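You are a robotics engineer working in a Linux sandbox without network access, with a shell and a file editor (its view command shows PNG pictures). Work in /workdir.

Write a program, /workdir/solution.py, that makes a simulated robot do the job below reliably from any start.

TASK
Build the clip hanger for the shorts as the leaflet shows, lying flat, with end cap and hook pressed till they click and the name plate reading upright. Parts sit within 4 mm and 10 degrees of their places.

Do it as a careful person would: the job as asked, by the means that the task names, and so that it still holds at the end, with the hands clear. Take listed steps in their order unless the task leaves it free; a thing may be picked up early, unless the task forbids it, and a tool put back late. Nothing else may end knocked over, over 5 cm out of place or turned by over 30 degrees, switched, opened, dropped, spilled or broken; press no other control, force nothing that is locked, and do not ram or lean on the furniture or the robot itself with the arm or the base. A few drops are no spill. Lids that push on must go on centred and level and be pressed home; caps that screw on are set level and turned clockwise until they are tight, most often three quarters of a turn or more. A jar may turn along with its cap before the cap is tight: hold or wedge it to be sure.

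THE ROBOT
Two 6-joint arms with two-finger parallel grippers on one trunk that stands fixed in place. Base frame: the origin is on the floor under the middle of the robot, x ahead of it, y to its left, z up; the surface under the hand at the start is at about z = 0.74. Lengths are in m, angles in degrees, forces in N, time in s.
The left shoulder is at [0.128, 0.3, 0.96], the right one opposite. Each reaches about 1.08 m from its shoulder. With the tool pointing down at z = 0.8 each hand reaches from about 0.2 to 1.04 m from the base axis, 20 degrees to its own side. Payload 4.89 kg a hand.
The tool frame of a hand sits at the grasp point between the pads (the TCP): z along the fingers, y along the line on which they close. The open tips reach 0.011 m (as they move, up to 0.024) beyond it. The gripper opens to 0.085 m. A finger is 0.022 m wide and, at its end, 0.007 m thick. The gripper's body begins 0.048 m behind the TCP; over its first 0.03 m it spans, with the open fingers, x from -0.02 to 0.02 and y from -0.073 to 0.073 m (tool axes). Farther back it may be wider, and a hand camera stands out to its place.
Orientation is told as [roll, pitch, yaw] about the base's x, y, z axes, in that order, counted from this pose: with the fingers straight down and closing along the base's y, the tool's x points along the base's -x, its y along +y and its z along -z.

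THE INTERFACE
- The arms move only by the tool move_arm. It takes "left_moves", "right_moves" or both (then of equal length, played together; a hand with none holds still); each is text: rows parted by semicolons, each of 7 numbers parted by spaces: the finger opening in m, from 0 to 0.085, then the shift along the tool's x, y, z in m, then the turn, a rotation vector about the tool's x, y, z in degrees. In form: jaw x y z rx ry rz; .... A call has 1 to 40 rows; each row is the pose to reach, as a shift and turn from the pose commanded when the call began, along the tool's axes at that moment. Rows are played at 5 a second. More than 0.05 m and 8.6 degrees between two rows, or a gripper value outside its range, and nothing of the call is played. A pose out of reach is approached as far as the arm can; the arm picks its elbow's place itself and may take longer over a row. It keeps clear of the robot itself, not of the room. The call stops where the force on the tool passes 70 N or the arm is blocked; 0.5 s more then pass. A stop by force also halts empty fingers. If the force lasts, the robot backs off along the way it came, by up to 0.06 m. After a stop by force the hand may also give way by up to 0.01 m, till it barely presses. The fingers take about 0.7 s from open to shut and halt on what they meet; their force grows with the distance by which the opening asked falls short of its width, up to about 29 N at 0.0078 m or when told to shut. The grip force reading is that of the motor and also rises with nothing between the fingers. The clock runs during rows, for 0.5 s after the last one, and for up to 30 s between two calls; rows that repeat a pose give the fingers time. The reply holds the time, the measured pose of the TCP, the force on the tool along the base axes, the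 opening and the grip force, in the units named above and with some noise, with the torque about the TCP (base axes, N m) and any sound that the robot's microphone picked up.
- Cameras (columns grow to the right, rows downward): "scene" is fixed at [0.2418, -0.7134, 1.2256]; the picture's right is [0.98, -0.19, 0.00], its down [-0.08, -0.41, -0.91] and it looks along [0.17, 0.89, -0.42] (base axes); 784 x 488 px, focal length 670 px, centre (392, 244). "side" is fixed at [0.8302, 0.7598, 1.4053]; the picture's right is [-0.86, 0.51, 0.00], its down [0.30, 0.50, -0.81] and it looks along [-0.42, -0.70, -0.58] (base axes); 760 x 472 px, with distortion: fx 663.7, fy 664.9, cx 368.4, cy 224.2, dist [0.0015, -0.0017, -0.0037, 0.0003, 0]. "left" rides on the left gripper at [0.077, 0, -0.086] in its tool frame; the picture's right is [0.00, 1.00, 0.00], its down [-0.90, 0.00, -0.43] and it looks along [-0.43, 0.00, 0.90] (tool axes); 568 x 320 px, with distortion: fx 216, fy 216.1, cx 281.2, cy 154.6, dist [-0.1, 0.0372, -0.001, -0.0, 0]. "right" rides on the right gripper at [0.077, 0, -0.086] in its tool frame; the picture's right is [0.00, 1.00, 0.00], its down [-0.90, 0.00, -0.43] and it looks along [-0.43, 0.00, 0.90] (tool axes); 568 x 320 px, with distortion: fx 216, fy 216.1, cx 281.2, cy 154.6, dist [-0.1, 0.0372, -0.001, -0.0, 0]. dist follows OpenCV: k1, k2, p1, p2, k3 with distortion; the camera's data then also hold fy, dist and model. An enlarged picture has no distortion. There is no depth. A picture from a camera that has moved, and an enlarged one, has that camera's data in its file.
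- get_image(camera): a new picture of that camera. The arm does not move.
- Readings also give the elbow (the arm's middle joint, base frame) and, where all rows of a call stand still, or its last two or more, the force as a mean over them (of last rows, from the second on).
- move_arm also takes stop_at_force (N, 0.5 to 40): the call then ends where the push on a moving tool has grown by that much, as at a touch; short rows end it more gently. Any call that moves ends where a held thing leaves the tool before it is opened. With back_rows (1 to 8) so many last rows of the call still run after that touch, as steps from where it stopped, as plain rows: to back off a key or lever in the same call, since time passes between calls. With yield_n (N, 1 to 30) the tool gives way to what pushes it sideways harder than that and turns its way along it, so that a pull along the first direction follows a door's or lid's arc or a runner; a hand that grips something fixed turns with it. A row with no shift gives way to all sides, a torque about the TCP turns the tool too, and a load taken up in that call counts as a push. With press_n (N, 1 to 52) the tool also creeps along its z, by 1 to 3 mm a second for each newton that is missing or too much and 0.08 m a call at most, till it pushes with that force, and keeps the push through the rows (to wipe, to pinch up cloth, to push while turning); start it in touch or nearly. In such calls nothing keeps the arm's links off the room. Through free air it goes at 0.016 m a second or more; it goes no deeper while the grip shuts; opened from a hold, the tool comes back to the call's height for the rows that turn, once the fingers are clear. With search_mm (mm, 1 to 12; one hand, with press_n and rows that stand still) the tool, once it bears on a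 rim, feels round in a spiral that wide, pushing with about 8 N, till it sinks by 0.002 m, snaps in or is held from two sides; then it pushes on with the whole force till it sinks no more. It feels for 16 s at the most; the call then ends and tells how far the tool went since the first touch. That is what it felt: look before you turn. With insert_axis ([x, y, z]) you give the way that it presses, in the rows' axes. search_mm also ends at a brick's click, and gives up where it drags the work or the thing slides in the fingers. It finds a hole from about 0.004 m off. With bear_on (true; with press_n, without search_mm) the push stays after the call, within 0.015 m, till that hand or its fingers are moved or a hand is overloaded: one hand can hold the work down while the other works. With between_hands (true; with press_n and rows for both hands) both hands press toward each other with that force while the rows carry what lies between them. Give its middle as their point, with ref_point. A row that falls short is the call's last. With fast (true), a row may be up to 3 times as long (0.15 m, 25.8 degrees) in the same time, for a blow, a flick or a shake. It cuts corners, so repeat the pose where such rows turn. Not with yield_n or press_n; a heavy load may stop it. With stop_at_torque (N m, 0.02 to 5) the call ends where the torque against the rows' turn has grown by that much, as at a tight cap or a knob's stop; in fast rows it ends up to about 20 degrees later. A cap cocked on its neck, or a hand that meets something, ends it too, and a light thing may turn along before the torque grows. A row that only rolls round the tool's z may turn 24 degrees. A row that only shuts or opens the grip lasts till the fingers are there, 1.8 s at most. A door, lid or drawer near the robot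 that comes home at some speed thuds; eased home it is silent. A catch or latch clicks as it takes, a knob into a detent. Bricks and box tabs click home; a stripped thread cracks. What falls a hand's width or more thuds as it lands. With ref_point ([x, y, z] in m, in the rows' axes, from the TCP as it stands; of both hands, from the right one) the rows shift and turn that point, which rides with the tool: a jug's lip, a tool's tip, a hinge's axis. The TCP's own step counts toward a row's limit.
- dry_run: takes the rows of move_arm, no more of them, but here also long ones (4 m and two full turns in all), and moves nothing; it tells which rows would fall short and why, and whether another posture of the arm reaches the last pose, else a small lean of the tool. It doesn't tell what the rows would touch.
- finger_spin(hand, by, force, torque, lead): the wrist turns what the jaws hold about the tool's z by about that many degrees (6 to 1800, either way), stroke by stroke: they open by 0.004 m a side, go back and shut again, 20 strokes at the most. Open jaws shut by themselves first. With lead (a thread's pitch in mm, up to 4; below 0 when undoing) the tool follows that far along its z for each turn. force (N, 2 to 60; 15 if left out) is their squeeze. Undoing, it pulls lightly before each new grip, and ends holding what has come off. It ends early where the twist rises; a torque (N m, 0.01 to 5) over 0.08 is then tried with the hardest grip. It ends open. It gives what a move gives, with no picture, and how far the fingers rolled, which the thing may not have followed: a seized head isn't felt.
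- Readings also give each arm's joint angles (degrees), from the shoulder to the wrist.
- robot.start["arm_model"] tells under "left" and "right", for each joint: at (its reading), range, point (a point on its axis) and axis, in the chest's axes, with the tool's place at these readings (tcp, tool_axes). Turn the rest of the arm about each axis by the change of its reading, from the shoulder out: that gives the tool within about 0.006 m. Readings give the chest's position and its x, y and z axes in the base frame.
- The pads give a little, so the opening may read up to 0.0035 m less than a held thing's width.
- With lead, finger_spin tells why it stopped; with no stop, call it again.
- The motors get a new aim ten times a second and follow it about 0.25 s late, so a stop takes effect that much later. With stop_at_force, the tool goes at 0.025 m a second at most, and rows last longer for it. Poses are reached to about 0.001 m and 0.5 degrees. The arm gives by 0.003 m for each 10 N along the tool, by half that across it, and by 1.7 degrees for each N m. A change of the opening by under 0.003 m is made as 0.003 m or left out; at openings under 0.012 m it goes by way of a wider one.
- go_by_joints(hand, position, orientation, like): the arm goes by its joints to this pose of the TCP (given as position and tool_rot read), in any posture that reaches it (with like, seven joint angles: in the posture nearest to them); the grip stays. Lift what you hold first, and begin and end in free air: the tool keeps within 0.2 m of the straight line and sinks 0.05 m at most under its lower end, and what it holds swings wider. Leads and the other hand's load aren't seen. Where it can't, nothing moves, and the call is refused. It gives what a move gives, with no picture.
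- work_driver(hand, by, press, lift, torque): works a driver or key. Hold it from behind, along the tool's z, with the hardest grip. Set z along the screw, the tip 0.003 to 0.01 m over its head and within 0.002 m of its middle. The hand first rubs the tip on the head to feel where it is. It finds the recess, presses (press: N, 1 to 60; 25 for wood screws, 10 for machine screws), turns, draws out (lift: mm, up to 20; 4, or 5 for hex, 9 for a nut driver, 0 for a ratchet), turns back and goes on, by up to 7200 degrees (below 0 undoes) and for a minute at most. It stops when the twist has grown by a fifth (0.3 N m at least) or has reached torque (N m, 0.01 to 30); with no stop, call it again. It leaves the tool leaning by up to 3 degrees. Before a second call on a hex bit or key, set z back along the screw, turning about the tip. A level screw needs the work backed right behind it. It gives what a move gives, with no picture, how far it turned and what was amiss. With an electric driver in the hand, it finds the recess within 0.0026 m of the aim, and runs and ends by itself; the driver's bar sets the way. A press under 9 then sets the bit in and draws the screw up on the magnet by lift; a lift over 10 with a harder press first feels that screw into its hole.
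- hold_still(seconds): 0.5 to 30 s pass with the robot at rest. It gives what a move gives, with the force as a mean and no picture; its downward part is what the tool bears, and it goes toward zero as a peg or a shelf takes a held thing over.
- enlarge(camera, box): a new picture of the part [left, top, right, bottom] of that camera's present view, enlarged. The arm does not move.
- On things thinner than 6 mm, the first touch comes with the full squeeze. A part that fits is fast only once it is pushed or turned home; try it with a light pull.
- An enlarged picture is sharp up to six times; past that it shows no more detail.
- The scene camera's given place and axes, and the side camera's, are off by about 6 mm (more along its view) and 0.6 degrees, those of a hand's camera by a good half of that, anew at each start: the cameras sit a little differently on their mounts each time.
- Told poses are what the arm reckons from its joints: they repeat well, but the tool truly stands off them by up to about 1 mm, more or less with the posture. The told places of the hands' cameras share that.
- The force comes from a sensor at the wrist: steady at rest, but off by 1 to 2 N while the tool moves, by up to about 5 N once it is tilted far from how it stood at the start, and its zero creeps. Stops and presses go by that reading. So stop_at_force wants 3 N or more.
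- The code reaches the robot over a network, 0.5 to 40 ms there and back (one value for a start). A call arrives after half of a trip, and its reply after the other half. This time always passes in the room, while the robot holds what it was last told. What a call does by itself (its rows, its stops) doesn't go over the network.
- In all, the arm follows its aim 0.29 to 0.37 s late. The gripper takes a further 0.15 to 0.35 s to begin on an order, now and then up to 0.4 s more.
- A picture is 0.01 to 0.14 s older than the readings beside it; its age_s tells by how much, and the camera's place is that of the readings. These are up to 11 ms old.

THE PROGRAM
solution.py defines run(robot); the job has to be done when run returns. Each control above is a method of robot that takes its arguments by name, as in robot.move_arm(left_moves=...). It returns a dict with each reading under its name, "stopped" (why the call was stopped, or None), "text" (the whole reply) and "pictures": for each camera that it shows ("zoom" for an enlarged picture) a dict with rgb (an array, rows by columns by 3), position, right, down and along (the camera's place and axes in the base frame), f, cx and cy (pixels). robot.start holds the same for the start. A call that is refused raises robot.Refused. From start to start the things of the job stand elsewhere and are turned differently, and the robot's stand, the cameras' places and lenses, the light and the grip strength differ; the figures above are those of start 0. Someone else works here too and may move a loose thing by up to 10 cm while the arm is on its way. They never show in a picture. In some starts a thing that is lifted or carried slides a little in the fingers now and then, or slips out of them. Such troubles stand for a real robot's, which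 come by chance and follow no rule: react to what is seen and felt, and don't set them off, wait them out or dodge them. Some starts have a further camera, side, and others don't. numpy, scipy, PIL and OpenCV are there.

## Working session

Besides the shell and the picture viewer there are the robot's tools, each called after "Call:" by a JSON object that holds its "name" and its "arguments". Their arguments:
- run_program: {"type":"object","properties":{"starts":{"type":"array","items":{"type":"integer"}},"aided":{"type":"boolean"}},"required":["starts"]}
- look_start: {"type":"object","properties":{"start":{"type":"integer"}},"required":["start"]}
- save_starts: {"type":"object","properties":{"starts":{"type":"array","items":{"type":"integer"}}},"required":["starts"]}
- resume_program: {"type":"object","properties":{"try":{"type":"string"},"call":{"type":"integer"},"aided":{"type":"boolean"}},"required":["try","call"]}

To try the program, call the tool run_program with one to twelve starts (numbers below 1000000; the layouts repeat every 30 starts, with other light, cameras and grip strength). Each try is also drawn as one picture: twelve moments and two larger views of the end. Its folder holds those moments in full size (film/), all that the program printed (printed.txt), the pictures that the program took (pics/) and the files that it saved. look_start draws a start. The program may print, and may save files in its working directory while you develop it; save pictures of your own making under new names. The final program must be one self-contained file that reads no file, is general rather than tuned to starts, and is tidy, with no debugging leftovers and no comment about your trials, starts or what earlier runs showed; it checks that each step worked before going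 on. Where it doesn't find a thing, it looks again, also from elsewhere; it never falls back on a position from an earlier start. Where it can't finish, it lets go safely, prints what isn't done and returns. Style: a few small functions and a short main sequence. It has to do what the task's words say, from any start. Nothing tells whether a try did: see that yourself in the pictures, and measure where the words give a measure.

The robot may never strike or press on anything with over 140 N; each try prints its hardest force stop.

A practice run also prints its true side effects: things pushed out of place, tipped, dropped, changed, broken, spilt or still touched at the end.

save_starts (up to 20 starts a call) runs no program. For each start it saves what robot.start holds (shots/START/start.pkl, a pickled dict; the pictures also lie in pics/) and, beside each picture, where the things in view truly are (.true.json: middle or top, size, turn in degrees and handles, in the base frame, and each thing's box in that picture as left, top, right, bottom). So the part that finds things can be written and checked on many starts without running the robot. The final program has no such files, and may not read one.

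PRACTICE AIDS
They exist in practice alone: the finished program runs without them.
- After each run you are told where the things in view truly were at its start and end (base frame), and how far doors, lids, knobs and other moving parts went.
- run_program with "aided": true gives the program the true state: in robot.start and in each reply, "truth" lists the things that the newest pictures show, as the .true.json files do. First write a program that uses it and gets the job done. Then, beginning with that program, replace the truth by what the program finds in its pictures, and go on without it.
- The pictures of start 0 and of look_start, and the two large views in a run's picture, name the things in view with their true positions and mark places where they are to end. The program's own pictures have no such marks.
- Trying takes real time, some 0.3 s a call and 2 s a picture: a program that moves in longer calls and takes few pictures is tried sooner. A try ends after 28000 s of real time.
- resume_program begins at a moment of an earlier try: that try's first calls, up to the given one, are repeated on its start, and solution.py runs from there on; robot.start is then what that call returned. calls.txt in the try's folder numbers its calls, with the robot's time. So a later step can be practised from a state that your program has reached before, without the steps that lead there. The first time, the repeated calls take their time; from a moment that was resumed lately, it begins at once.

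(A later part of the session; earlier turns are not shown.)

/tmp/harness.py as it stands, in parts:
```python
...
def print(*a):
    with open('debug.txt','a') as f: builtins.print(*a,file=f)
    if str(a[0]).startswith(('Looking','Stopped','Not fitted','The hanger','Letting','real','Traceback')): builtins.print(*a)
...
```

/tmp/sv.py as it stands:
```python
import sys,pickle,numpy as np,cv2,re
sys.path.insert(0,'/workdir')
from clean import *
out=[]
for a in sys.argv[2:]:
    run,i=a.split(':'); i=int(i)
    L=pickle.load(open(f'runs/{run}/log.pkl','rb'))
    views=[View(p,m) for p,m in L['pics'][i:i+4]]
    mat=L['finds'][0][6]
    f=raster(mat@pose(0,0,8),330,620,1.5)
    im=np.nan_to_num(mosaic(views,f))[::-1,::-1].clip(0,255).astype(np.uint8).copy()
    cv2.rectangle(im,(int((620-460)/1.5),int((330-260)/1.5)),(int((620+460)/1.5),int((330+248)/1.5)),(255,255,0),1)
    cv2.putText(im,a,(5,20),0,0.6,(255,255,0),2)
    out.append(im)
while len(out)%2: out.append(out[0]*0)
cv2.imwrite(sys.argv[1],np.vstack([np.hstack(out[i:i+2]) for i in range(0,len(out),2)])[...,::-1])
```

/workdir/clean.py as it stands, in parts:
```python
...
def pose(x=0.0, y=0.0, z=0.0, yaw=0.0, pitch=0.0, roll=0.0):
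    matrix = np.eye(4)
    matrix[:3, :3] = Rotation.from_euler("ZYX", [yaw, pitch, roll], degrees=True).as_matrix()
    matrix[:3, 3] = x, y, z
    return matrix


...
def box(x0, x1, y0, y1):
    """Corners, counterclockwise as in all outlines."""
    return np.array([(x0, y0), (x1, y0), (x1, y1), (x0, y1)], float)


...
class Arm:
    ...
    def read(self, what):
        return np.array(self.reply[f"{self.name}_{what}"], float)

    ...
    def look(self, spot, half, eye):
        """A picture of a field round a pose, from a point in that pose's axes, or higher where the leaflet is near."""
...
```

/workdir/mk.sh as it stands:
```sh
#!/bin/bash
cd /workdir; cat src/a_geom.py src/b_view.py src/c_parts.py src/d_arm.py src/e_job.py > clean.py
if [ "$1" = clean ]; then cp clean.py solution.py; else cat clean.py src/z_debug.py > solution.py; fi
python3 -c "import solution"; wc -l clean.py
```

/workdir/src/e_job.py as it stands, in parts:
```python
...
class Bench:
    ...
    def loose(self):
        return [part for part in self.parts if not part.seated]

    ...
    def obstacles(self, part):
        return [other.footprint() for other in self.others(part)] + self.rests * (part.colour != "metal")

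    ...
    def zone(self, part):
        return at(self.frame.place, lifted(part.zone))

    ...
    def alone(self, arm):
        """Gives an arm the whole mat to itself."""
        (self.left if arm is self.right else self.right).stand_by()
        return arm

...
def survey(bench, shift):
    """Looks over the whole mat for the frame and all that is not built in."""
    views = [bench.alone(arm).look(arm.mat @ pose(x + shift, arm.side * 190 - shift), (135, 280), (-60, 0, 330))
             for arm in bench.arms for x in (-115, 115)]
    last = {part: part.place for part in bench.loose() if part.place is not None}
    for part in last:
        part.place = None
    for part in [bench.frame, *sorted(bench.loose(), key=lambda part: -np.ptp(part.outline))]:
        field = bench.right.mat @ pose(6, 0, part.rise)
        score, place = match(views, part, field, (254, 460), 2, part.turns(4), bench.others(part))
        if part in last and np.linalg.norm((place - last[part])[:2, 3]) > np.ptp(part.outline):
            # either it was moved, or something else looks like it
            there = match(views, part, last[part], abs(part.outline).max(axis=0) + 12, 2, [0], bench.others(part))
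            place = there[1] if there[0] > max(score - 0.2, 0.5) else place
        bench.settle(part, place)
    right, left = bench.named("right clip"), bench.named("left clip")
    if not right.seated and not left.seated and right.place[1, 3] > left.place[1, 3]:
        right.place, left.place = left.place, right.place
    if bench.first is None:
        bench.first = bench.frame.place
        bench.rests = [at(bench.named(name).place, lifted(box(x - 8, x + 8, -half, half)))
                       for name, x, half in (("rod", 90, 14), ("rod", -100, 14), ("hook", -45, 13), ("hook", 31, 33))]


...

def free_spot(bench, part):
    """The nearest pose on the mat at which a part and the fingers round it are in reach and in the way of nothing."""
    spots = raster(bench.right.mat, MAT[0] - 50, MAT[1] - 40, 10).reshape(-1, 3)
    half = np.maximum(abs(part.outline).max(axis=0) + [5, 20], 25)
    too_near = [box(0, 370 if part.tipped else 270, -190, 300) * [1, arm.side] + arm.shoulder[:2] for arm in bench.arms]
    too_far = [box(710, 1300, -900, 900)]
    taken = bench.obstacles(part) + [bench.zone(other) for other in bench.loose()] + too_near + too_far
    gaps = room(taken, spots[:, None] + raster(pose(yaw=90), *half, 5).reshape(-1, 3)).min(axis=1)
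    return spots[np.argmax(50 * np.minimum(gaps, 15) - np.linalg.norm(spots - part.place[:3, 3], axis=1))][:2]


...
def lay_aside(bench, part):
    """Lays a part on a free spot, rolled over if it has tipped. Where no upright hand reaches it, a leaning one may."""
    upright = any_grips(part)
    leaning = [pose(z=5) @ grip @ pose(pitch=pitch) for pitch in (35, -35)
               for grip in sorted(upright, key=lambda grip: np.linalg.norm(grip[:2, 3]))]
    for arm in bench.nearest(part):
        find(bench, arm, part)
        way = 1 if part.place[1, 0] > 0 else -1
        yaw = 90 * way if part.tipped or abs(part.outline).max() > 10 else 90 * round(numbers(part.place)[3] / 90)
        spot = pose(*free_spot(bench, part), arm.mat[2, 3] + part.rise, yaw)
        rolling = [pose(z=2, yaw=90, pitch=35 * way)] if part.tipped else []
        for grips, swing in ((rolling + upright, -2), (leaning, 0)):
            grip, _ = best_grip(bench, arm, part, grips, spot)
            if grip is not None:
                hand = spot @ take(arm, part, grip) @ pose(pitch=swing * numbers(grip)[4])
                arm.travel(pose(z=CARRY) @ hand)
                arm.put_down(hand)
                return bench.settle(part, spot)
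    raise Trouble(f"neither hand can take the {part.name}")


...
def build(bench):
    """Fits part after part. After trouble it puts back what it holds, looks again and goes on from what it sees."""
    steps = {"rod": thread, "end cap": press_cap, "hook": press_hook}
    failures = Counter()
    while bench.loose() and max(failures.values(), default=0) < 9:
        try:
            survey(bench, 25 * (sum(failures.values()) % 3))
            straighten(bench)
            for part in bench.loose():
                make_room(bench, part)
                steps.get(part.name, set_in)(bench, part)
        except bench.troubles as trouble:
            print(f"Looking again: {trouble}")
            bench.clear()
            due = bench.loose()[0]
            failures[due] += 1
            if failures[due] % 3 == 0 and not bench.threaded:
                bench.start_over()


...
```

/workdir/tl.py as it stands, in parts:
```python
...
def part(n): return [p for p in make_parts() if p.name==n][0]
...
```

```bash
cd /workdir && python3 - <<'E'
import glob,re,numpy as np
np.set_printoptions(suppress=True,precision=0,linewidth=200)
seen={}
for d in sorted(glob.glob('runs/04[0-9]_start*')+glob.glob('runs/03[5-9]_start*')+glob.glob('runs/051_start*')):
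    s=int(d.split('start')[1])
    try: txt=open(d+'/debug.txt').read()
    except: continue
    m=re.search(r"right mount .* mat \[([^\]]*)\]",txt)
    if not m: continue
    mat=np.array(eval(m.group(1)))[:2]
    rows=re.findall(r"survey (.*?) (-?\d\.\d\d) \[([^\]]*)\]",txt)[:9]
    if len(rows)<9: continue
    seen[s%30]=(d,mat,{n:(float(sc),np.array(p.split(),float)[:2]-mat) for n,sc,p in rows})
for k in sorted(seen):
    d,mat,P=seen[k]
    print(k,mat,' '.join(f"{n}{P[n][1]}{P[n][0]}" for n in('right clip','left clip','name plate')))
E
```

```text
0 [432.  80.] right clip[-60. 206.]0.92 left clip[-204. -156.]0.55 name plate[ 145. -294.]0.61
1 [476. -24.] right clip[-46. 332.]0.83 left clip[ -88. -350.]0.59 name plate[  64. -308.]0.57
2 [484.  20.] right clip[-180.  284.]0.97 left clip[ 174. -178.]0.9 name plate[ -10. -180.]0.67
3 [476.  30.] right clip[  38. -228.]0.93 left clip[172. 140.]0.88 name plate[  32. -334.]0.63
4 [580. -74.] right clip[ 154. -126.]0.97 left clip[ 62. 334.]0.92 name plate[ 112. -268.]0.66
5 [428. -18.] right clip[  77. -298.]0.89 left clip[167. 308.]0.71 name plate[ 172. -162.]0.49
6 [480. -66.] right clip[ 76. 316.]0.94 left clip[ 114. -192.]0.94 name plate[ 182. -182.]0.58
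7 [432.  22.] right clip[106. 130.]0.96 left clip[-164. -290.]0.92 name plate[ -82. -192.]0.69
8 [484.  32.] right clip[  32. -294.]0.93 left clip[-164.  212.]0.91 name plate[ 158. -206.]0.6
9 [420. -26.] right clip[130. 308.]0.93 left clip[126.  20.]0.49 name plate[ -78. -214.]0.75
10 [480. -20.] right clip[ -12. -184.]0.97 left clip[-106.  354.]0.89 name plate[  72. -212.]0.63
11 [424. -28.] right clip[ 124. -182.]0.96 left clip[-44. 216.]0.86 name plate[ -66. -246.]0.55
12 [528. -22.] right clip[ 113. -320.]0.92 left clip[  7. 322.]0.72 name plate[-108. -136.]0.7
13 [476. -28.] right clip[ 166. -162.]0.94 left clip[-40. 318.]0.63 name plate[ -12. -272.]0.62
14 [528. -26.] right clip[-163.  324.]0.92 left clip[ -43. -298.]0.88 name plate[ 150. -254.]0.59
15 [676. -70.] right clip[100. 336.]0.92 left clip[ -10. -280.]0.91 name plate[ -84. -280.]0.66
16 [428. -80.] right clip[ -78. -262.]0.96 left clip[153. 322.]0.69 name plate[ 122. -170.]0.7
17 [480. -68.] right clip[-132.  194.]0.95 left clip[  82. -296.]0.9 name plate[ -28. -180.]0.65
18 [476.  28.] right clip[156. 292.]0.95 left clip[  50. -326.]0.85 name plate[ -44. -324.]0.46
19 [480. -24.] right clip[ 110. -268.]0.94 left clip[180. 148.]0.86 name plate[ -54. -292.]0.62
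20 [572. -74.] right clip[ 184. -258.]0.77 left clip[ 95. 400.]0.65 name plate[ -56. -346.]0.21
23 [484. -68.] right clip[ 160. -170.]0.97 left clip[-152.  324.]0.92 name plate[-148. -328.]0.62
25 [520. -18.] right clip[ 132. -272.]0.95 left clip[190. 144.]0.85 name plate[ -22. -324.]0.26
26 [432. -22.] right clip[164. 300.]0.94 left clip[ -58. -310.]0.67 name plate[-158. -250.]0.71
27 [476.  32.] right clip[-18. 204.]0.98 left clip[-114. -374.]0.91 name plate[ 144. -176.]0.66
28 [ 428. -120.] right clip[-172. -302.]0.89 left clip[ 88. 322.]0.79 name plate[-110. -124.]0.66
```

```bash
cd /workdir && mkdir -p old/v52 && cp src/*.py old/v52/ && python3 - <<'E'
import re
p='src/e_job.py'; s=open(p).read()
s=s.replace('''    """Looks over the whole mat for the frame and all that is not built in."""
    views = [bench.alone(arm).look(arm.mat @ pose(x + shift, arm.side * 190 - shift), (135, 280), (-60, 0, 330))
             for arm in bench.arms for x in (-115, 115)]
''','''    """Looks over the mat and the table on both sides of it for the frame and all that is not built in."""
    views = [bench.alone(arm).look(arm.mat @ pose(x + shift, arm.side * y - shift, yaw=arm.side * yaw),
                                   (135, 280), (-60, 0, 330))
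             for arm in bench.arms for x, y, yaw in ((-115, 190, 0), (115, 190, 0), (0, 430, 90))]
''')
s=s.replace("(254, 460), 2","(254, 530), 2")
s=s.replace("survey(bench, 25 * (sum(failures.values()) % 3))","survey(bench, (0, 25, -25)[sum(failures.values()) % 3])")
s=s.replace('''def free_spot(bench, part):
    """The nearest pose on the mat at which a part and the fingers round it are in reach and in the way of nothing."""
''','''def free_spot(bench, part, leaning=False):
    """The nearest spot on the mat where a part is in nothing's way, and in reach of an upright or a leaning hand."""
''')
s=s.replace('''    too_near = [box(0, 370 if part.tipped else 270, -190, 300) * [1, arm.side] + arm.shoulder[:2] for arm in bench.arms]
    too_far = [box(710, 1300, -900, 900)]
    taken = bench.obstacles(part) + [bench.zone(other) for other in bench.loose()] + too_near + too_far
''','''    shoulders = [box(0, 270, -190, 300) * [1, arm.side] + arm.shoulder[:2] for arm in bench.arms]
    out_of_reach = [box(0, 460 * leaning, -900, 900), box(710, 1300, -900, 900), *shoulders]
    taken = bench.obstacles(part) + [bench.zone(other) for other in bench.loose()] + out_of_reach
''')
s=s.replace('''        spot = pose(*free_spot(bench, part), arm.mat[2, 3] + part.rise, yaw)
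        rolling = [pose(z=2, yaw=90, pitch=35 * way)] if part.tipped else []
        for grips, swing in ((rolling + upright, -2), (leaning, 0)):
            grip, _''','''        rolling = [pose(z=2, yaw=90, pitch=35 * way)] if part.tipped else []
        for grips, swing in ((rolling + upright, -2), (leaning, 0)):
            spot = pose(*free_spot(bench, part, part.tipped or grips is leaning), arm.mat[2, 3] + part.rise, yaw)
            grip, _''')
open(p,'w').write(s)
E
./mk.sh && cat clean.py src/z_debug.py src/t_place.py > solution.py; sed -i 's/i:i+4/i:i+6/; s/620-460/620-530/; s/620+460/620+530/' /tmp/sv.py
```

```text
1015 clean.py
```

Call:
{"name": "run_program", "arguments": {"starts": [390,391,399,401,418,393,394,395,397,406,412,416], "aided": true}}

```text
start 390: the program ran to its end; ended at 1107 s after 892 calls; force stops 0; side effects: none; picture: runs/053_start390/film.png
truly, at the start (base frame, m): waistband clip middle [0.373, 0.288, 0.754], turned -163.0 degrees; waistband clip middle [0.226, -0.075, 0.754], turned 176.0 degrees; non-slip sleeve middle [0.317, 0.11, 0.754], turned 178.0 degrees; hanger rod middle [0.262, 0.06, 0.759], turned -180.0 degrees; size cube middle [0.41, -0.16, 0.754], turned -90.0 degrees; name plate middle [0.577, -0.215, 0.752], turned 149.0 degrees; rod end cap middle [0.322, 0.33, 0.753], turned 90.0 degrees; swivel hook middle [0.534, 0.32, 0.756], turned -90.0 degrees; clip hanger leaflet middle [0.771, 0.079, 0.873], turned -87.0 degrees; wooden hanger frame middle [0.44, 0.08, 0.754], turned -90.0 degrees; green project board middle [0.432, 0.08, 0.75], turned -90.0 degrees
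truly, at the end (base frame, m): waistband clip middle [0.39, 0.201, 0.754], turned -90.0 degrees; waistband clip middle [0.389, -0.043, 0.754], turned -90.0 degrees; non-slip sleeve middle [0.399, 0.079, 0.754], turned -4.0 degrees; hanger rod middle [0.4, 0.076, 0.753], turned 180.0 degrees; size cube middle [0.499, 0.078, 0.754], turned -90.0 degrees; name plate middle [0.462, 0.077, 0.763], turned -90.0 degrees; rod end cap middle [0.4, 0.242, 0.753], turned 0.0 degrees; swivel hook middle [0.531, 0.077, 0.754], turned -90.0 degrees
placed name plate off [ 549. -311.  746. -146.]
placed right clip near [ 299. -409.  748.   47.]
placed left clip near [248. 336. 753. -78.]
Looking again: the part does not go in
Looking again: the frame had been pushed askew
Looking again: the part does not go in
Looking again: the frame had been pushed askew
The hanger is built.
real 1984 moves 476 pics 104

start 391: the program ran to its end; ended at 718 s after 512 calls; force stops 0; side effects: none; picture: runs/053_start391/film.png
truly, at the start (base frame, m): waistband clip middle [0.433, 0.311, 0.754], turned -167.0 degrees; waistband clip middle [0.389, -0.377, 0.752], turned -42.0 degrees; non-slip sleeve middle [0.367, 0.01, 0.754], turned 176.0 degrees; hanger rod middle [0.312, -0.039, 0.759], turned -180.0 degrees; size cube middle [0.46, -0.26, 0.754], turned -90.0 degrees; name plate middle [0.539, -0.333, 0.752], turned 133.0 degrees; rod end cap middle [0.372, 0.23, 0.753], turned 90.0 degrees; swivel hook middle [0.584, 0.22, 0.756], turned -90.0 degrees; wooden hanger frame middle [0.49, -0.02, 0.754], turned -90.0 degrees; green project board middle [0.482, -0.02, 0.75], turned -90.0 degrees; clip hanger leaflet middle [0.815, 0.003, 0.873], turned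 -89.0 degrees
truly, at the end (base frame, m): waistband clip middle [0.438, 0.1, 0.754], turned -90.0 degrees; waistband clip middle [0.438, -0.144, 0.754], turned -90.0 degrees; non-slip sleeve middle [0.448, -0.022, 0.754], turned -6.0 degrees; hanger rod middle [0.449, -0.025, 0.753], turned -180.0 degrees; size cube middle [0.547, -0.022, 0.754], turned -90.0 degrees; name plate middle [0.51, -0.021, 0.765], turned -89.0 degrees; rod end cap middle [0.448, 0.141, 0.753], turned 0.0 degrees; swivel hook middle [0.58, -0.022, 0.754], turned -90.0 degrees
placed name plate off [ 502. -371.  746.  -98.]
harness right clip the right hand did not get where it should: out of reach
placed left clip near [293. 422. 747.  74.]
Looking again: the right hand missed its grip
The hanger is built.
real 1378 moves 260 pics 73

start 399: the program ran to its end; ended at 797 s after 658 calls; force stops 0; side effects: none; picture: runs/053_start399/film.png
truly, at the start (base frame, m): waistband clip middle [0.55, 0.283, 0.754], turned -57.0 degrees; waistband clip middle [0.547, -0.007, 0.754], turned -38.0 degrees; non-slip sleeve middle [0.317, 0.01, 0.754], turned 168.0 degrees; hanger rod middle [0.262, -0.04, 0.759], turned -180.0 degrees; size cube middle [0.41, -0.26, 0.754], turned -90.0 degrees; name plate middle [0.344, -0.24, 0.752], turned -121.0 degrees; rod end cap middle [0.322, 0.23, 0.753], turned 90.0 degrees; swivel hook middle [0.534, 0.22, 0.756], turned -90.0 degrees; clip hanger leaflet middle [0.761, -0.087, 0.873], turned -90.0 degrees; wooden hanger frame middle [0.44, -0.02, 0.754], turned -90.0 degrees; green project board middle [0.432, -0.02, 0.75], turned -90.0 degrees
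truly, at the end (base frame, m): waistband clip middle [0.388, 0.1, 0.754], turned -90.0 degrees; waistband clip middle [0.388, -0.144, 0.754], turned -90.0 degrees; non-slip sleeve middle [0.398, -0.022, 0.754], turned -7.0 degrees; hanger rod middle [0.398, -0.024, 0.753], turned -180.0 degrees; size cube middle [0.497, -0.022, 0.754], turned -90.0 degrees; name plate middle [0.46, -0.022, 0.763], turned -90.0 degrees; rod end cap middle [0.399, 0.142, 0.753], turned 0.0 degrees; swivel hook middle [0.53, -0.022, 0.754], turned -90.0 degrees
placed name plate near [ 272. -413.  746. -160.]
placed right clip off [ 450. -389.  748. -158.]
placed left clip off [439. 334. 747. -15.]
placed end cap near [ 275.  359.  746. -177.]
Looking again: the right hand missed its grip
Looking again: the left clip is off its place
The hanger is built.
real 1459 moves 297 pics 86

start 401: the program ran to its end; ended at 661 s after 627 calls; force stops 0; side effects: none; picture: runs/053_start401/film.png
truly, at the start (base frame, m): waistband clip middle [0.382, 0.187, 0.754], turned 4.0 degrees; waistband clip middle [0.55, -0.209, 0.754], turned 134.0 degrees; non-slip sleeve middle [0.317, 0.01, 0.754], turned 179.0 degrees; hanger rod middle [0.262, -0.04, 0.759], turned -180.0 degrees; size cube middle [0.41, -0.26, 0.754], turned -90.0 degrees; name plate middle [0.36, -0.274, 0.752], turned 155.0 degrees; rod end cap middle [0.322, 0.23, 0.753], turned 90.0 degrees; swivel hook middle [0.534, 0.22, 0.756], turned -90.0 degrees; wooden hanger frame middle [0.44, -0.02, 0.754], turned -90.0 degrees; green project board middle [0.432, -0.02, 0.75], turned -90.0 degrees; clip hanger leaflet middle [0.762, 0.039, 0.873], turned -92.0 degrees
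truly, at the end (base frame, m): waistband clip middle [0.389, 0.1, 0.754], turned -90.0 degrees; waistband clip middle [0.388, -0.145, 0.754], turned -90.0 degrees; non-slip sleeve middle [0.399, -0.023, 0.754], turned -9.0 degrees; hanger rod middle [0.399, -0.024, 0.753], turned 180.0 degrees; size cube middle [0.498, -0.021, 0.754], turned -90.0 degrees; name plate middle [0.461, -0.021, 0.763], turned -90.0 degrees; rod end cap middle [0.4, 0.142, 0.753], turned 0.0 degrees; swivel hook middle [0.531, -0.022, 0.754], turned -90.0 degrees
harness name plate the right hand did not get where it should: out of reach
placed right clip off [ 432. -377.  748.  -11.]
placed left clip near [275. 335. 748. 128.]
The hanger is built.
real 1305 moves 260 pics 65

start 418: the program ran to its end; ended at 923 s after 968 calls; force stops 0; side effects: none; picture: runs/053_start418/film.png
truly, at the start (base frame, m): waistband clip middle [0.516, 0.206, 0.754], turned -130.0 degrees; waistband clip middle [0.256, -0.422, 0.754], turned 138.0 degrees; non-slip sleeve middle [0.317, -0.09, 0.754], turned 177.0 degrees; hanger rod middle [0.262, -0.139, 0.759], turned -180.0 degrees; size cube middle [0.41, -0.36, 0.754], turned -90.0 degrees; name plate middle [0.318, -0.244, 0.752], turned -13.0 degrees; rod end cap middle [0.322, 0.13, 0.753], turned 90.0 degrees; swivel hook middle [0.534, 0.12, 0.756], turned -90.0 degrees; clip hanger leaflet middle [0.759, -0.079, 0.873], turned -90.0 degrees
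truly, at the end (base frame, m): waistband clip middle [0.386, -0.004, 0.754], turned -90.0 degrees; waistband clip middle [0.388, -0.248, 0.754], turned -90.0 degrees; non-slip sleeve middle [0.397, -0.126, 0.754], turned -8.0 degrees; hanger rod middle [0.398, -0.128, 0.753], turned -179.0 degrees; size cube middle [0.496, -0.125, 0.754], turned -90.0 degrees; name plate middle [0.46, -0.125, 0.763], turned -89.0 degrees; rod end cap middle [0.396, 0.038, 0.753], turned -180.0 degrees; swivel hook middle [0.529, -0.125, 0.754], turned -90.0 degrees; blue denim shorts middle [0.466, 0.77, 0.745], its own corners (two of the hem, then the upper outer ends) [[0.704, 1.087, 0.753], [0.704, 0.454, 0.748], [0.226, 0.572, 0.747], [0.226, 0.965, 0.757]], the middle of its top edge [0.225, 0.771, 0.744], 100% lying open
placed left clip near [300. 358. 748.  46.]
placed end cap off [ 522.  228.  747. -104.]
Looking again: the right hand lost its load
Looking again: the part did not click
Looking again: the left hand did not get where it should: stopped in row 9 (left hand): the force on the tool changed by as much as was asked; the commanded pose now lies on the row's line, as far along as the tool got
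The hanger is built.
real 1877 moves 345 pics 94

start 393: the program ran to its end; ended at 674 s after 440 calls; force stops 0; side effects: none; picture: runs/053_start393/film.png
truly, at the start (base frame, m): waistband clip middle [0.65, 0.167, 0.754], turned -15.0 degrees; waistband clip middle [0.513, -0.199, 0.754], turned -33.0 degrees; non-slip sleeve middle [0.367, 0.06, 0.754], turned -176.0 degrees; hanger rod middle [0.312, 0.01, 0.759], turned -180.0 degrees; size cube middle [0.46, -0.21, 0.754], turned -90.0 degrees; name plate middle [0.507, -0.305, 0.752], turned 16.0 degrees; rod end cap middle [0.372, 0.28, 0.753], turned 90.0 degrees; swivel hook middle [0.584, 0.27, 0.756], turned -90.0 degrees; clip hanger leaflet middle [0.825, 0.029, 0.873], turned -94.0 degrees; wooden hanger frame middle [0.49, 0.03, 0.754], turned -90.0 degrees; green project board middle [0.482, 0.03, 0.75], turned -90.0 degrees
truly, at the end (base frame, m): waistband clip middle [0.439, 0.15, 0.754], turned -90.0 degrees; waistband clip middle [0.438, -0.095, 0.754], turned -90.0 degrees; non-slip sleeve middle [0.448, 0.028, 0.754], turned -8.0 degrees; hanger rod middle [0.449, 0.025, 0.753], turned 180.0 degrees; size cube middle [0.548, 0.027, 0.754], turned -90.0 degrees; name plate middle [0.51, 0.027, 0.763], turned -90.0 degrees; rod end cap middle [0.449, 0.191, 0.753], turned 180.0 degrees; swivel hook middle [0.58, 0.027, 0.754], turned -90.0 degrees
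placed name plate off [ 470. -354.  746.  -49.]
placed right clip near [ 308. -339.  748.   16.]
placed left clip off [486. 421. 747. 135.]
placed end cap near [307. 323. 752. -40.]
The hanger is built.
real 1195 moves 271 pics 68

start 394: the program ran to its end; ended at 595 s after 334 calls; force stops 0; side effects: none; picture: runs/053_start394/film.png
truly, at the start (base frame, m): waistband clip middle [0.643, 0.261, 0.754], turned 151.0 degrees; waistband clip middle [0.733, -0.199, 0.754], turned -50.0 degrees; non-slip sleeve middle [0.467, -0.04, 0.754], turned 171.0 degrees; hanger rod middle [0.412, -0.09, 0.759], turned -180.0 degrees; size cube middle [0.56, -0.31, 0.754], turned -90.0 degrees; name plate middle [0.693, -0.342, 0.752], turned -120.0 degrees; rod end cap middle [0.472, 0.18, 0.753], turned 90.0 degrees; swivel hook middle [0.684, 0.17, 0.756], turned -90.0 degrees; wooden hanger frame middle [0.59, -0.07, 0.754], turned -90.0 degrees; green project board middle [0.582, -0.07, 0.75], turned -90.0 degrees; clip hanger leaflet middle [0.918, -0.065, 0.873], turned -94.0 degrees
truly, at the end (base frame, m): waistband clip middle [0.537, 0.049, 0.754], turned -90.0 degrees; waistband clip middle [0.539, -0.195, 0.754], turned -90.0 degrees; non-slip sleeve middle [0.548, -0.073, 0.754], turned -6.0 degrees; hanger rod middle [0.548, -0.076, 0.753], turned -179.0 degrees; size cube middle [0.647, -0.073, 0.754], turned -90.0 degrees; name plate middle [0.61, -0.074, 0.763], turned -89.0 degrees; rod end cap middle [0.547, 0.09, 0.753], turned 1.0 degrees; swivel hook middle [0.68, -0.073, 0.754], turned -90.0 degrees
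placed name plate off [ 466. -457.  748.  154.]
placed right clip off [ 546. -427.  750.  121.]
placed left clip off [547. 317. 747. -13.]
The hanger is built.
real 1073 moves 237 pics 62

start 395: the program ran to its end; ended at 673 s after 757 calls; force stops 0; side effects: none; picture: runs/053_start395/film.png
truly, at the start (base frame, m): waistband clip middle [0.599, 0.293, 0.754], turned 57.0 degrees; waistband clip middle [0.524, -0.229, 0.754], turned -53.0 degrees; non-slip sleeve middle [0.317, 0.01, 0.754], turned 172.0 degrees; hanger rod middle [0.262, -0.04, 0.759], turned -180.0 degrees; size cube middle [0.41, -0.26, 0.754], turned -90.0 degrees; name plate middle [0.602, -0.178, 0.752], turned -139.0 degrees; rod end cap middle [0.322, 0.23, 0.753], turned 90.0 degrees; swivel hook middle [0.534, 0.22, 0.756], turned -90.0 degrees; clip hanger leaflet middle [0.766, -0.021, 0.873], turned -91.0 degrees; wooden hanger frame middle [0.44, -0.02, 0.754], turned -90.0 degrees
truly, at the end (base frame, m): waistband clip middle [0.388, 0.101, 0.754], turned -90.0 degrees; waistband clip middle [0.389, -0.144, 0.754], turned -90.0 degrees; non-slip sleeve middle [0.399, -0.021, 0.754], turned -7.0 degrees; hanger rod middle [0.399, -0.024, 0.753], turned -180.0 degrees; size cube middle [0.498, -0.021, 0.754], turned -90.0 degrees; name plate middle [0.46, -0.021, 0.763], turned -89.0 degrees; rod end cap middle [0.398, 0.142, 0.753], turned 1.0 degrees; swivel hook middle [0.531, -0.021, 0.754], turned -90.0 degrees
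placed name plate near [ 307. -421.  746.  148.]
placed right clip off [ 408. -417.  748.    1.]
placed left clip near [292. 378. 748. 130.]
The hanger is built.
real 1380 moves 261 pics 66

start 397: the program ran to its end; ended at 630 s after 483 calls; force stops 0; side effects: none; picture: runs/053_start397/film.png
truly, at the start (base frame, m): waistband clip middle [0.54, 0.152, 0.754], turned 136.0 degrees; waistband clip middle [0.269, -0.271, 0.754], turned -5.0 degrees; non-slip sleeve middle [0.317, 0.06, 0.754], turned -177.0 degrees; hanger rod middle [0.262, 0.011, 0.759], turned -180.0 degrees; size cube middle [0.41, -0.21, 0.754], turned -90.0 degrees; name plate middle [0.352, -0.168, 0.752], turned 95.0 degrees; rod end cap middle [0.322, 0.28, 0.753], turned 90.0 degrees; swivel hook middle [0.534, 0.27, 0.756], turned -90.0 degrees; clip hanger leaflet middle [0.767, 0.038, 0.873], turned -90.0 degrees; wooden hanger frame middle [0.44, 0.03, 0.754], turned -90.0 degrees; green project board middle [0.432, 0.03, 0.75], turned -90.0 degrees
truly, at the end (base frame, m): waistband clip middle [0.389, 0.151, 0.754], turned -90.0 degrees; waistband clip middle [0.389, -0.093, 0.754], turned -90.0 degrees; non-slip sleeve middle [0.399, 0.029, 0.754], turned -8.0 degrees; hanger rod middle [0.4, 0.026, 0.753], turned -180.0 degrees; size cube middle [0.498, 0.028, 0.754], turned -90.0 degrees; name plate middle [0.461, 0.029, 0.763], turned -90.0 degrees; rod end cap middle [0.4, 0.192, 0.753], turned 0.0 degrees; swivel hook middle [0.531, 0.028, 0.754], turned -90.0 degrees
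placed name plate off [ 531. -329.  745.   45.]
placed right clip near [ 272. -324.  747.   43.]
harness left clip the left clip is not where it was
The hanger is built.
real 1196 moves 250 pics 66

start 406: the program ran to its end; ended at 665 s after 724 calls; force stops 0; side effects: none; picture: runs/053_start406/film.png
truly, at the start (base frame, m): waistband clip middle [0.584, 0.242, 0.754], turned 39.0 degrees; waistband clip middle [0.355, -0.344, 0.754], turned 60.0 degrees; non-slip sleeve middle [0.317, -0.04, 0.754], turned 177.0 degrees; hanger rod middle [0.262, -0.09, 0.759], turned -180.0 degrees; size cube middle [0.41, -0.31, 0.754], turned -90.0 degrees; name plate middle [0.551, -0.25, 0.752], turned 53.0 degrees; rod end cap middle [0.322, 0.18, 0.753], turned 90.0 degrees; swivel hook middle [0.534, 0.17, 0.756], turned -90.0 degrees; clip hanger leaflet middle [0.759, -0.049, 0.873], turned -92.0 degrees; wooden hanger frame middle [0.44, -0.07, 0.754], turned -90.0 degrees; green project board middle [0.432, -0.07, 0.75], turned -90.0 degrees
truly, at the end (base frame, m): waistband clip middle [0.388, 0.05, 0.754], turned -90.0 degrees; waistband clip middle [0.388, -0.194, 0.754], turned -90.0 degrees; non-slip sleeve middle [0.398, -0.072, 0.754], turned -6.0 degrees; hanger rod middle [0.399, -0.074, 0.753], turned -180.0 degrees; size cube middle [0.497, -0.072, 0.754], turned -90.0 degrees; name plate middle [0.46, -0.071, 0.763], turned -90.0 degrees; rod end cap middle [0.399, 0.092, 0.753], turned 0.0 degrees; swivel hook middle [0.53, -0.072, 0.754], turned -90.0 degrees; blue denim shorts middle [0.467, 0.82, 0.745], its own corners (two of the hem, then the upper outer ends) [[0.705, 1.136, 0.753], [0.704, 0.504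, 0.748], [0.226, 0.622, 0.747], [0.226, 1.015, 0.757]], the middle of its top edge [0.225, 0.82, 0.744], 100% lying open
placed name plate near [ 273. -368.  752.  115.]
placed right clip off [ 453. -446.  748.   96.]
placed left clip near [277. 395. 748. -37.]
The hanger is built.
real 1333 moves 252 pics 66

start 412: the program ran to its end; ended at 803 s after 657 calls; force stops 0; side effects: none; picture: runs/053_start412/film.png
truly, at the start (base frame, m): waistband clip middle [0.564, 0.397, 0.754], turned -143.0 degrees; waistband clip middle [0.377, -0.11, 0.754], turned 80.0 degrees; non-slip sleeve middle [0.367, 0.11, 0.754], turned 176.0 degrees; hanger rod middle [0.312, 0.06, 0.759], turned -180.0 degrees; size cube middle [0.46, -0.16, 0.754], turned -90.0 degrees; name plate middle [0.602, -0.229, 0.752], turned 67.0 degrees; rod end cap middle [0.372, 0.33, 0.753], turned 90.0 degrees; swivel hook middle [0.584, 0.32, 0.756], turned -90.0 degrees; wooden hanger frame middle [0.49, 0.08, 0.754], turned -90.0 degrees; green project board middle [0.482, 0.08, 0.75], turned -90.0 degrees; clip hanger leaflet middle [0.816, 0.055, 0.873], turned -86.0 degrees
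truly, at the end (base frame, m): waistband clip middle [0.438, 0.2, 0.754], turned -90.0 degrees; waistband clip middle [0.438, -0.044, 0.754], turned -90.0 degrees; non-slip sleeve middle [0.448, 0.078, 0.754], turned -5.0 degrees; hanger rod middle [0.449, 0.075, 0.753], turned -180.0 degrees; size cube middle [0.548, 0.078, 0.754], turned -90.0 degrees; name plate middle [0.511, 0.077, 0.763], turned -90.0 degrees; rod end cap middle [0.449, 0.241, 0.753], turned 0.0 degrees; swivel hook middle [0.58, 0.077, 0.754], turned -90.0 degrees
placed name plate off [ 507. -274.  746.  -80.]
placed right clip near [ 304. -381.  748.   48.]
placed left clip off [ 541.  475.  748. -134.]
placed end cap near [294. 300. 753. 129.]
Looking again: the right hand lost its load
Looking again: the right hand lost its load
The hanger is built.
real 1513 moves 292 pics 86

start 416: the program ran to its end; ended at 680 s after 772 calls; force stops 0; side effects: none; picture: runs/053_start416/film.png
truly, at the start (base frame, m): waistband clip middle [0.6, 0.282, 0.754], turned 99.0 degrees; waistband clip middle [0.377, -0.333, 0.754], turned 141.0 degrees; non-slip sleeve middle [0.317, 0.01, 0.754], turned 179.0 degrees; hanger rod middle [0.262, -0.04, 0.759], turned -180.0 degrees; size cube middle [0.41, -0.26, 0.754], turned -90.0 degrees; name plate middle [0.275, -0.272, 0.752], turned -75.0 degrees; rod end cap middle [0.322, 0.23, 0.753], turned 90.0 degrees; swivel hook middle [0.534, 0.22, 0.756], turned -90.0 degrees; wooden hanger frame middle [0.44, -0.02, 0.754], turned -90.0 degrees; green project board middle [0.432, -0.02, 0.75], turned -90.0 degrees; clip hanger leaflet middle [0.773, -0.022, 0.873], turned -87.0 degrees
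truly, at the end (base frame, m): waistband clip middle [0.389, 0.1, 0.754], turned -90.0 degrees; waistband clip middle [0.388, -0.145, 0.754], turned -90.0 degrees; non-slip sleeve middle [0.398, -0.023, 0.754], turned -8.0 degrees; hanger rod middle [0.399, -0.025, 0.753], turned 180.0 degrees; size cube middle [0.498, -0.023, 0.754], turned -90.0 degrees; name plate middle [0.461, -0.023, 0.763], turned -90.0 degrees; rod end cap middle [0.4, 0.141, 0.753], turned 0.0 degrees; swivel hook middle [0.53, -0.023, 0.754], turned -90.0 degrees
placed name plate near [ 257. -308.  752.  -57.]
placed right clip off [ 448. -379.  748. -126.]
placed left clip off [ 508.  365.  748. -143.]
placed end cap near [245. 308. 753. 106.]
The hanger is built.
real 1427 moves 267 pics 67
```

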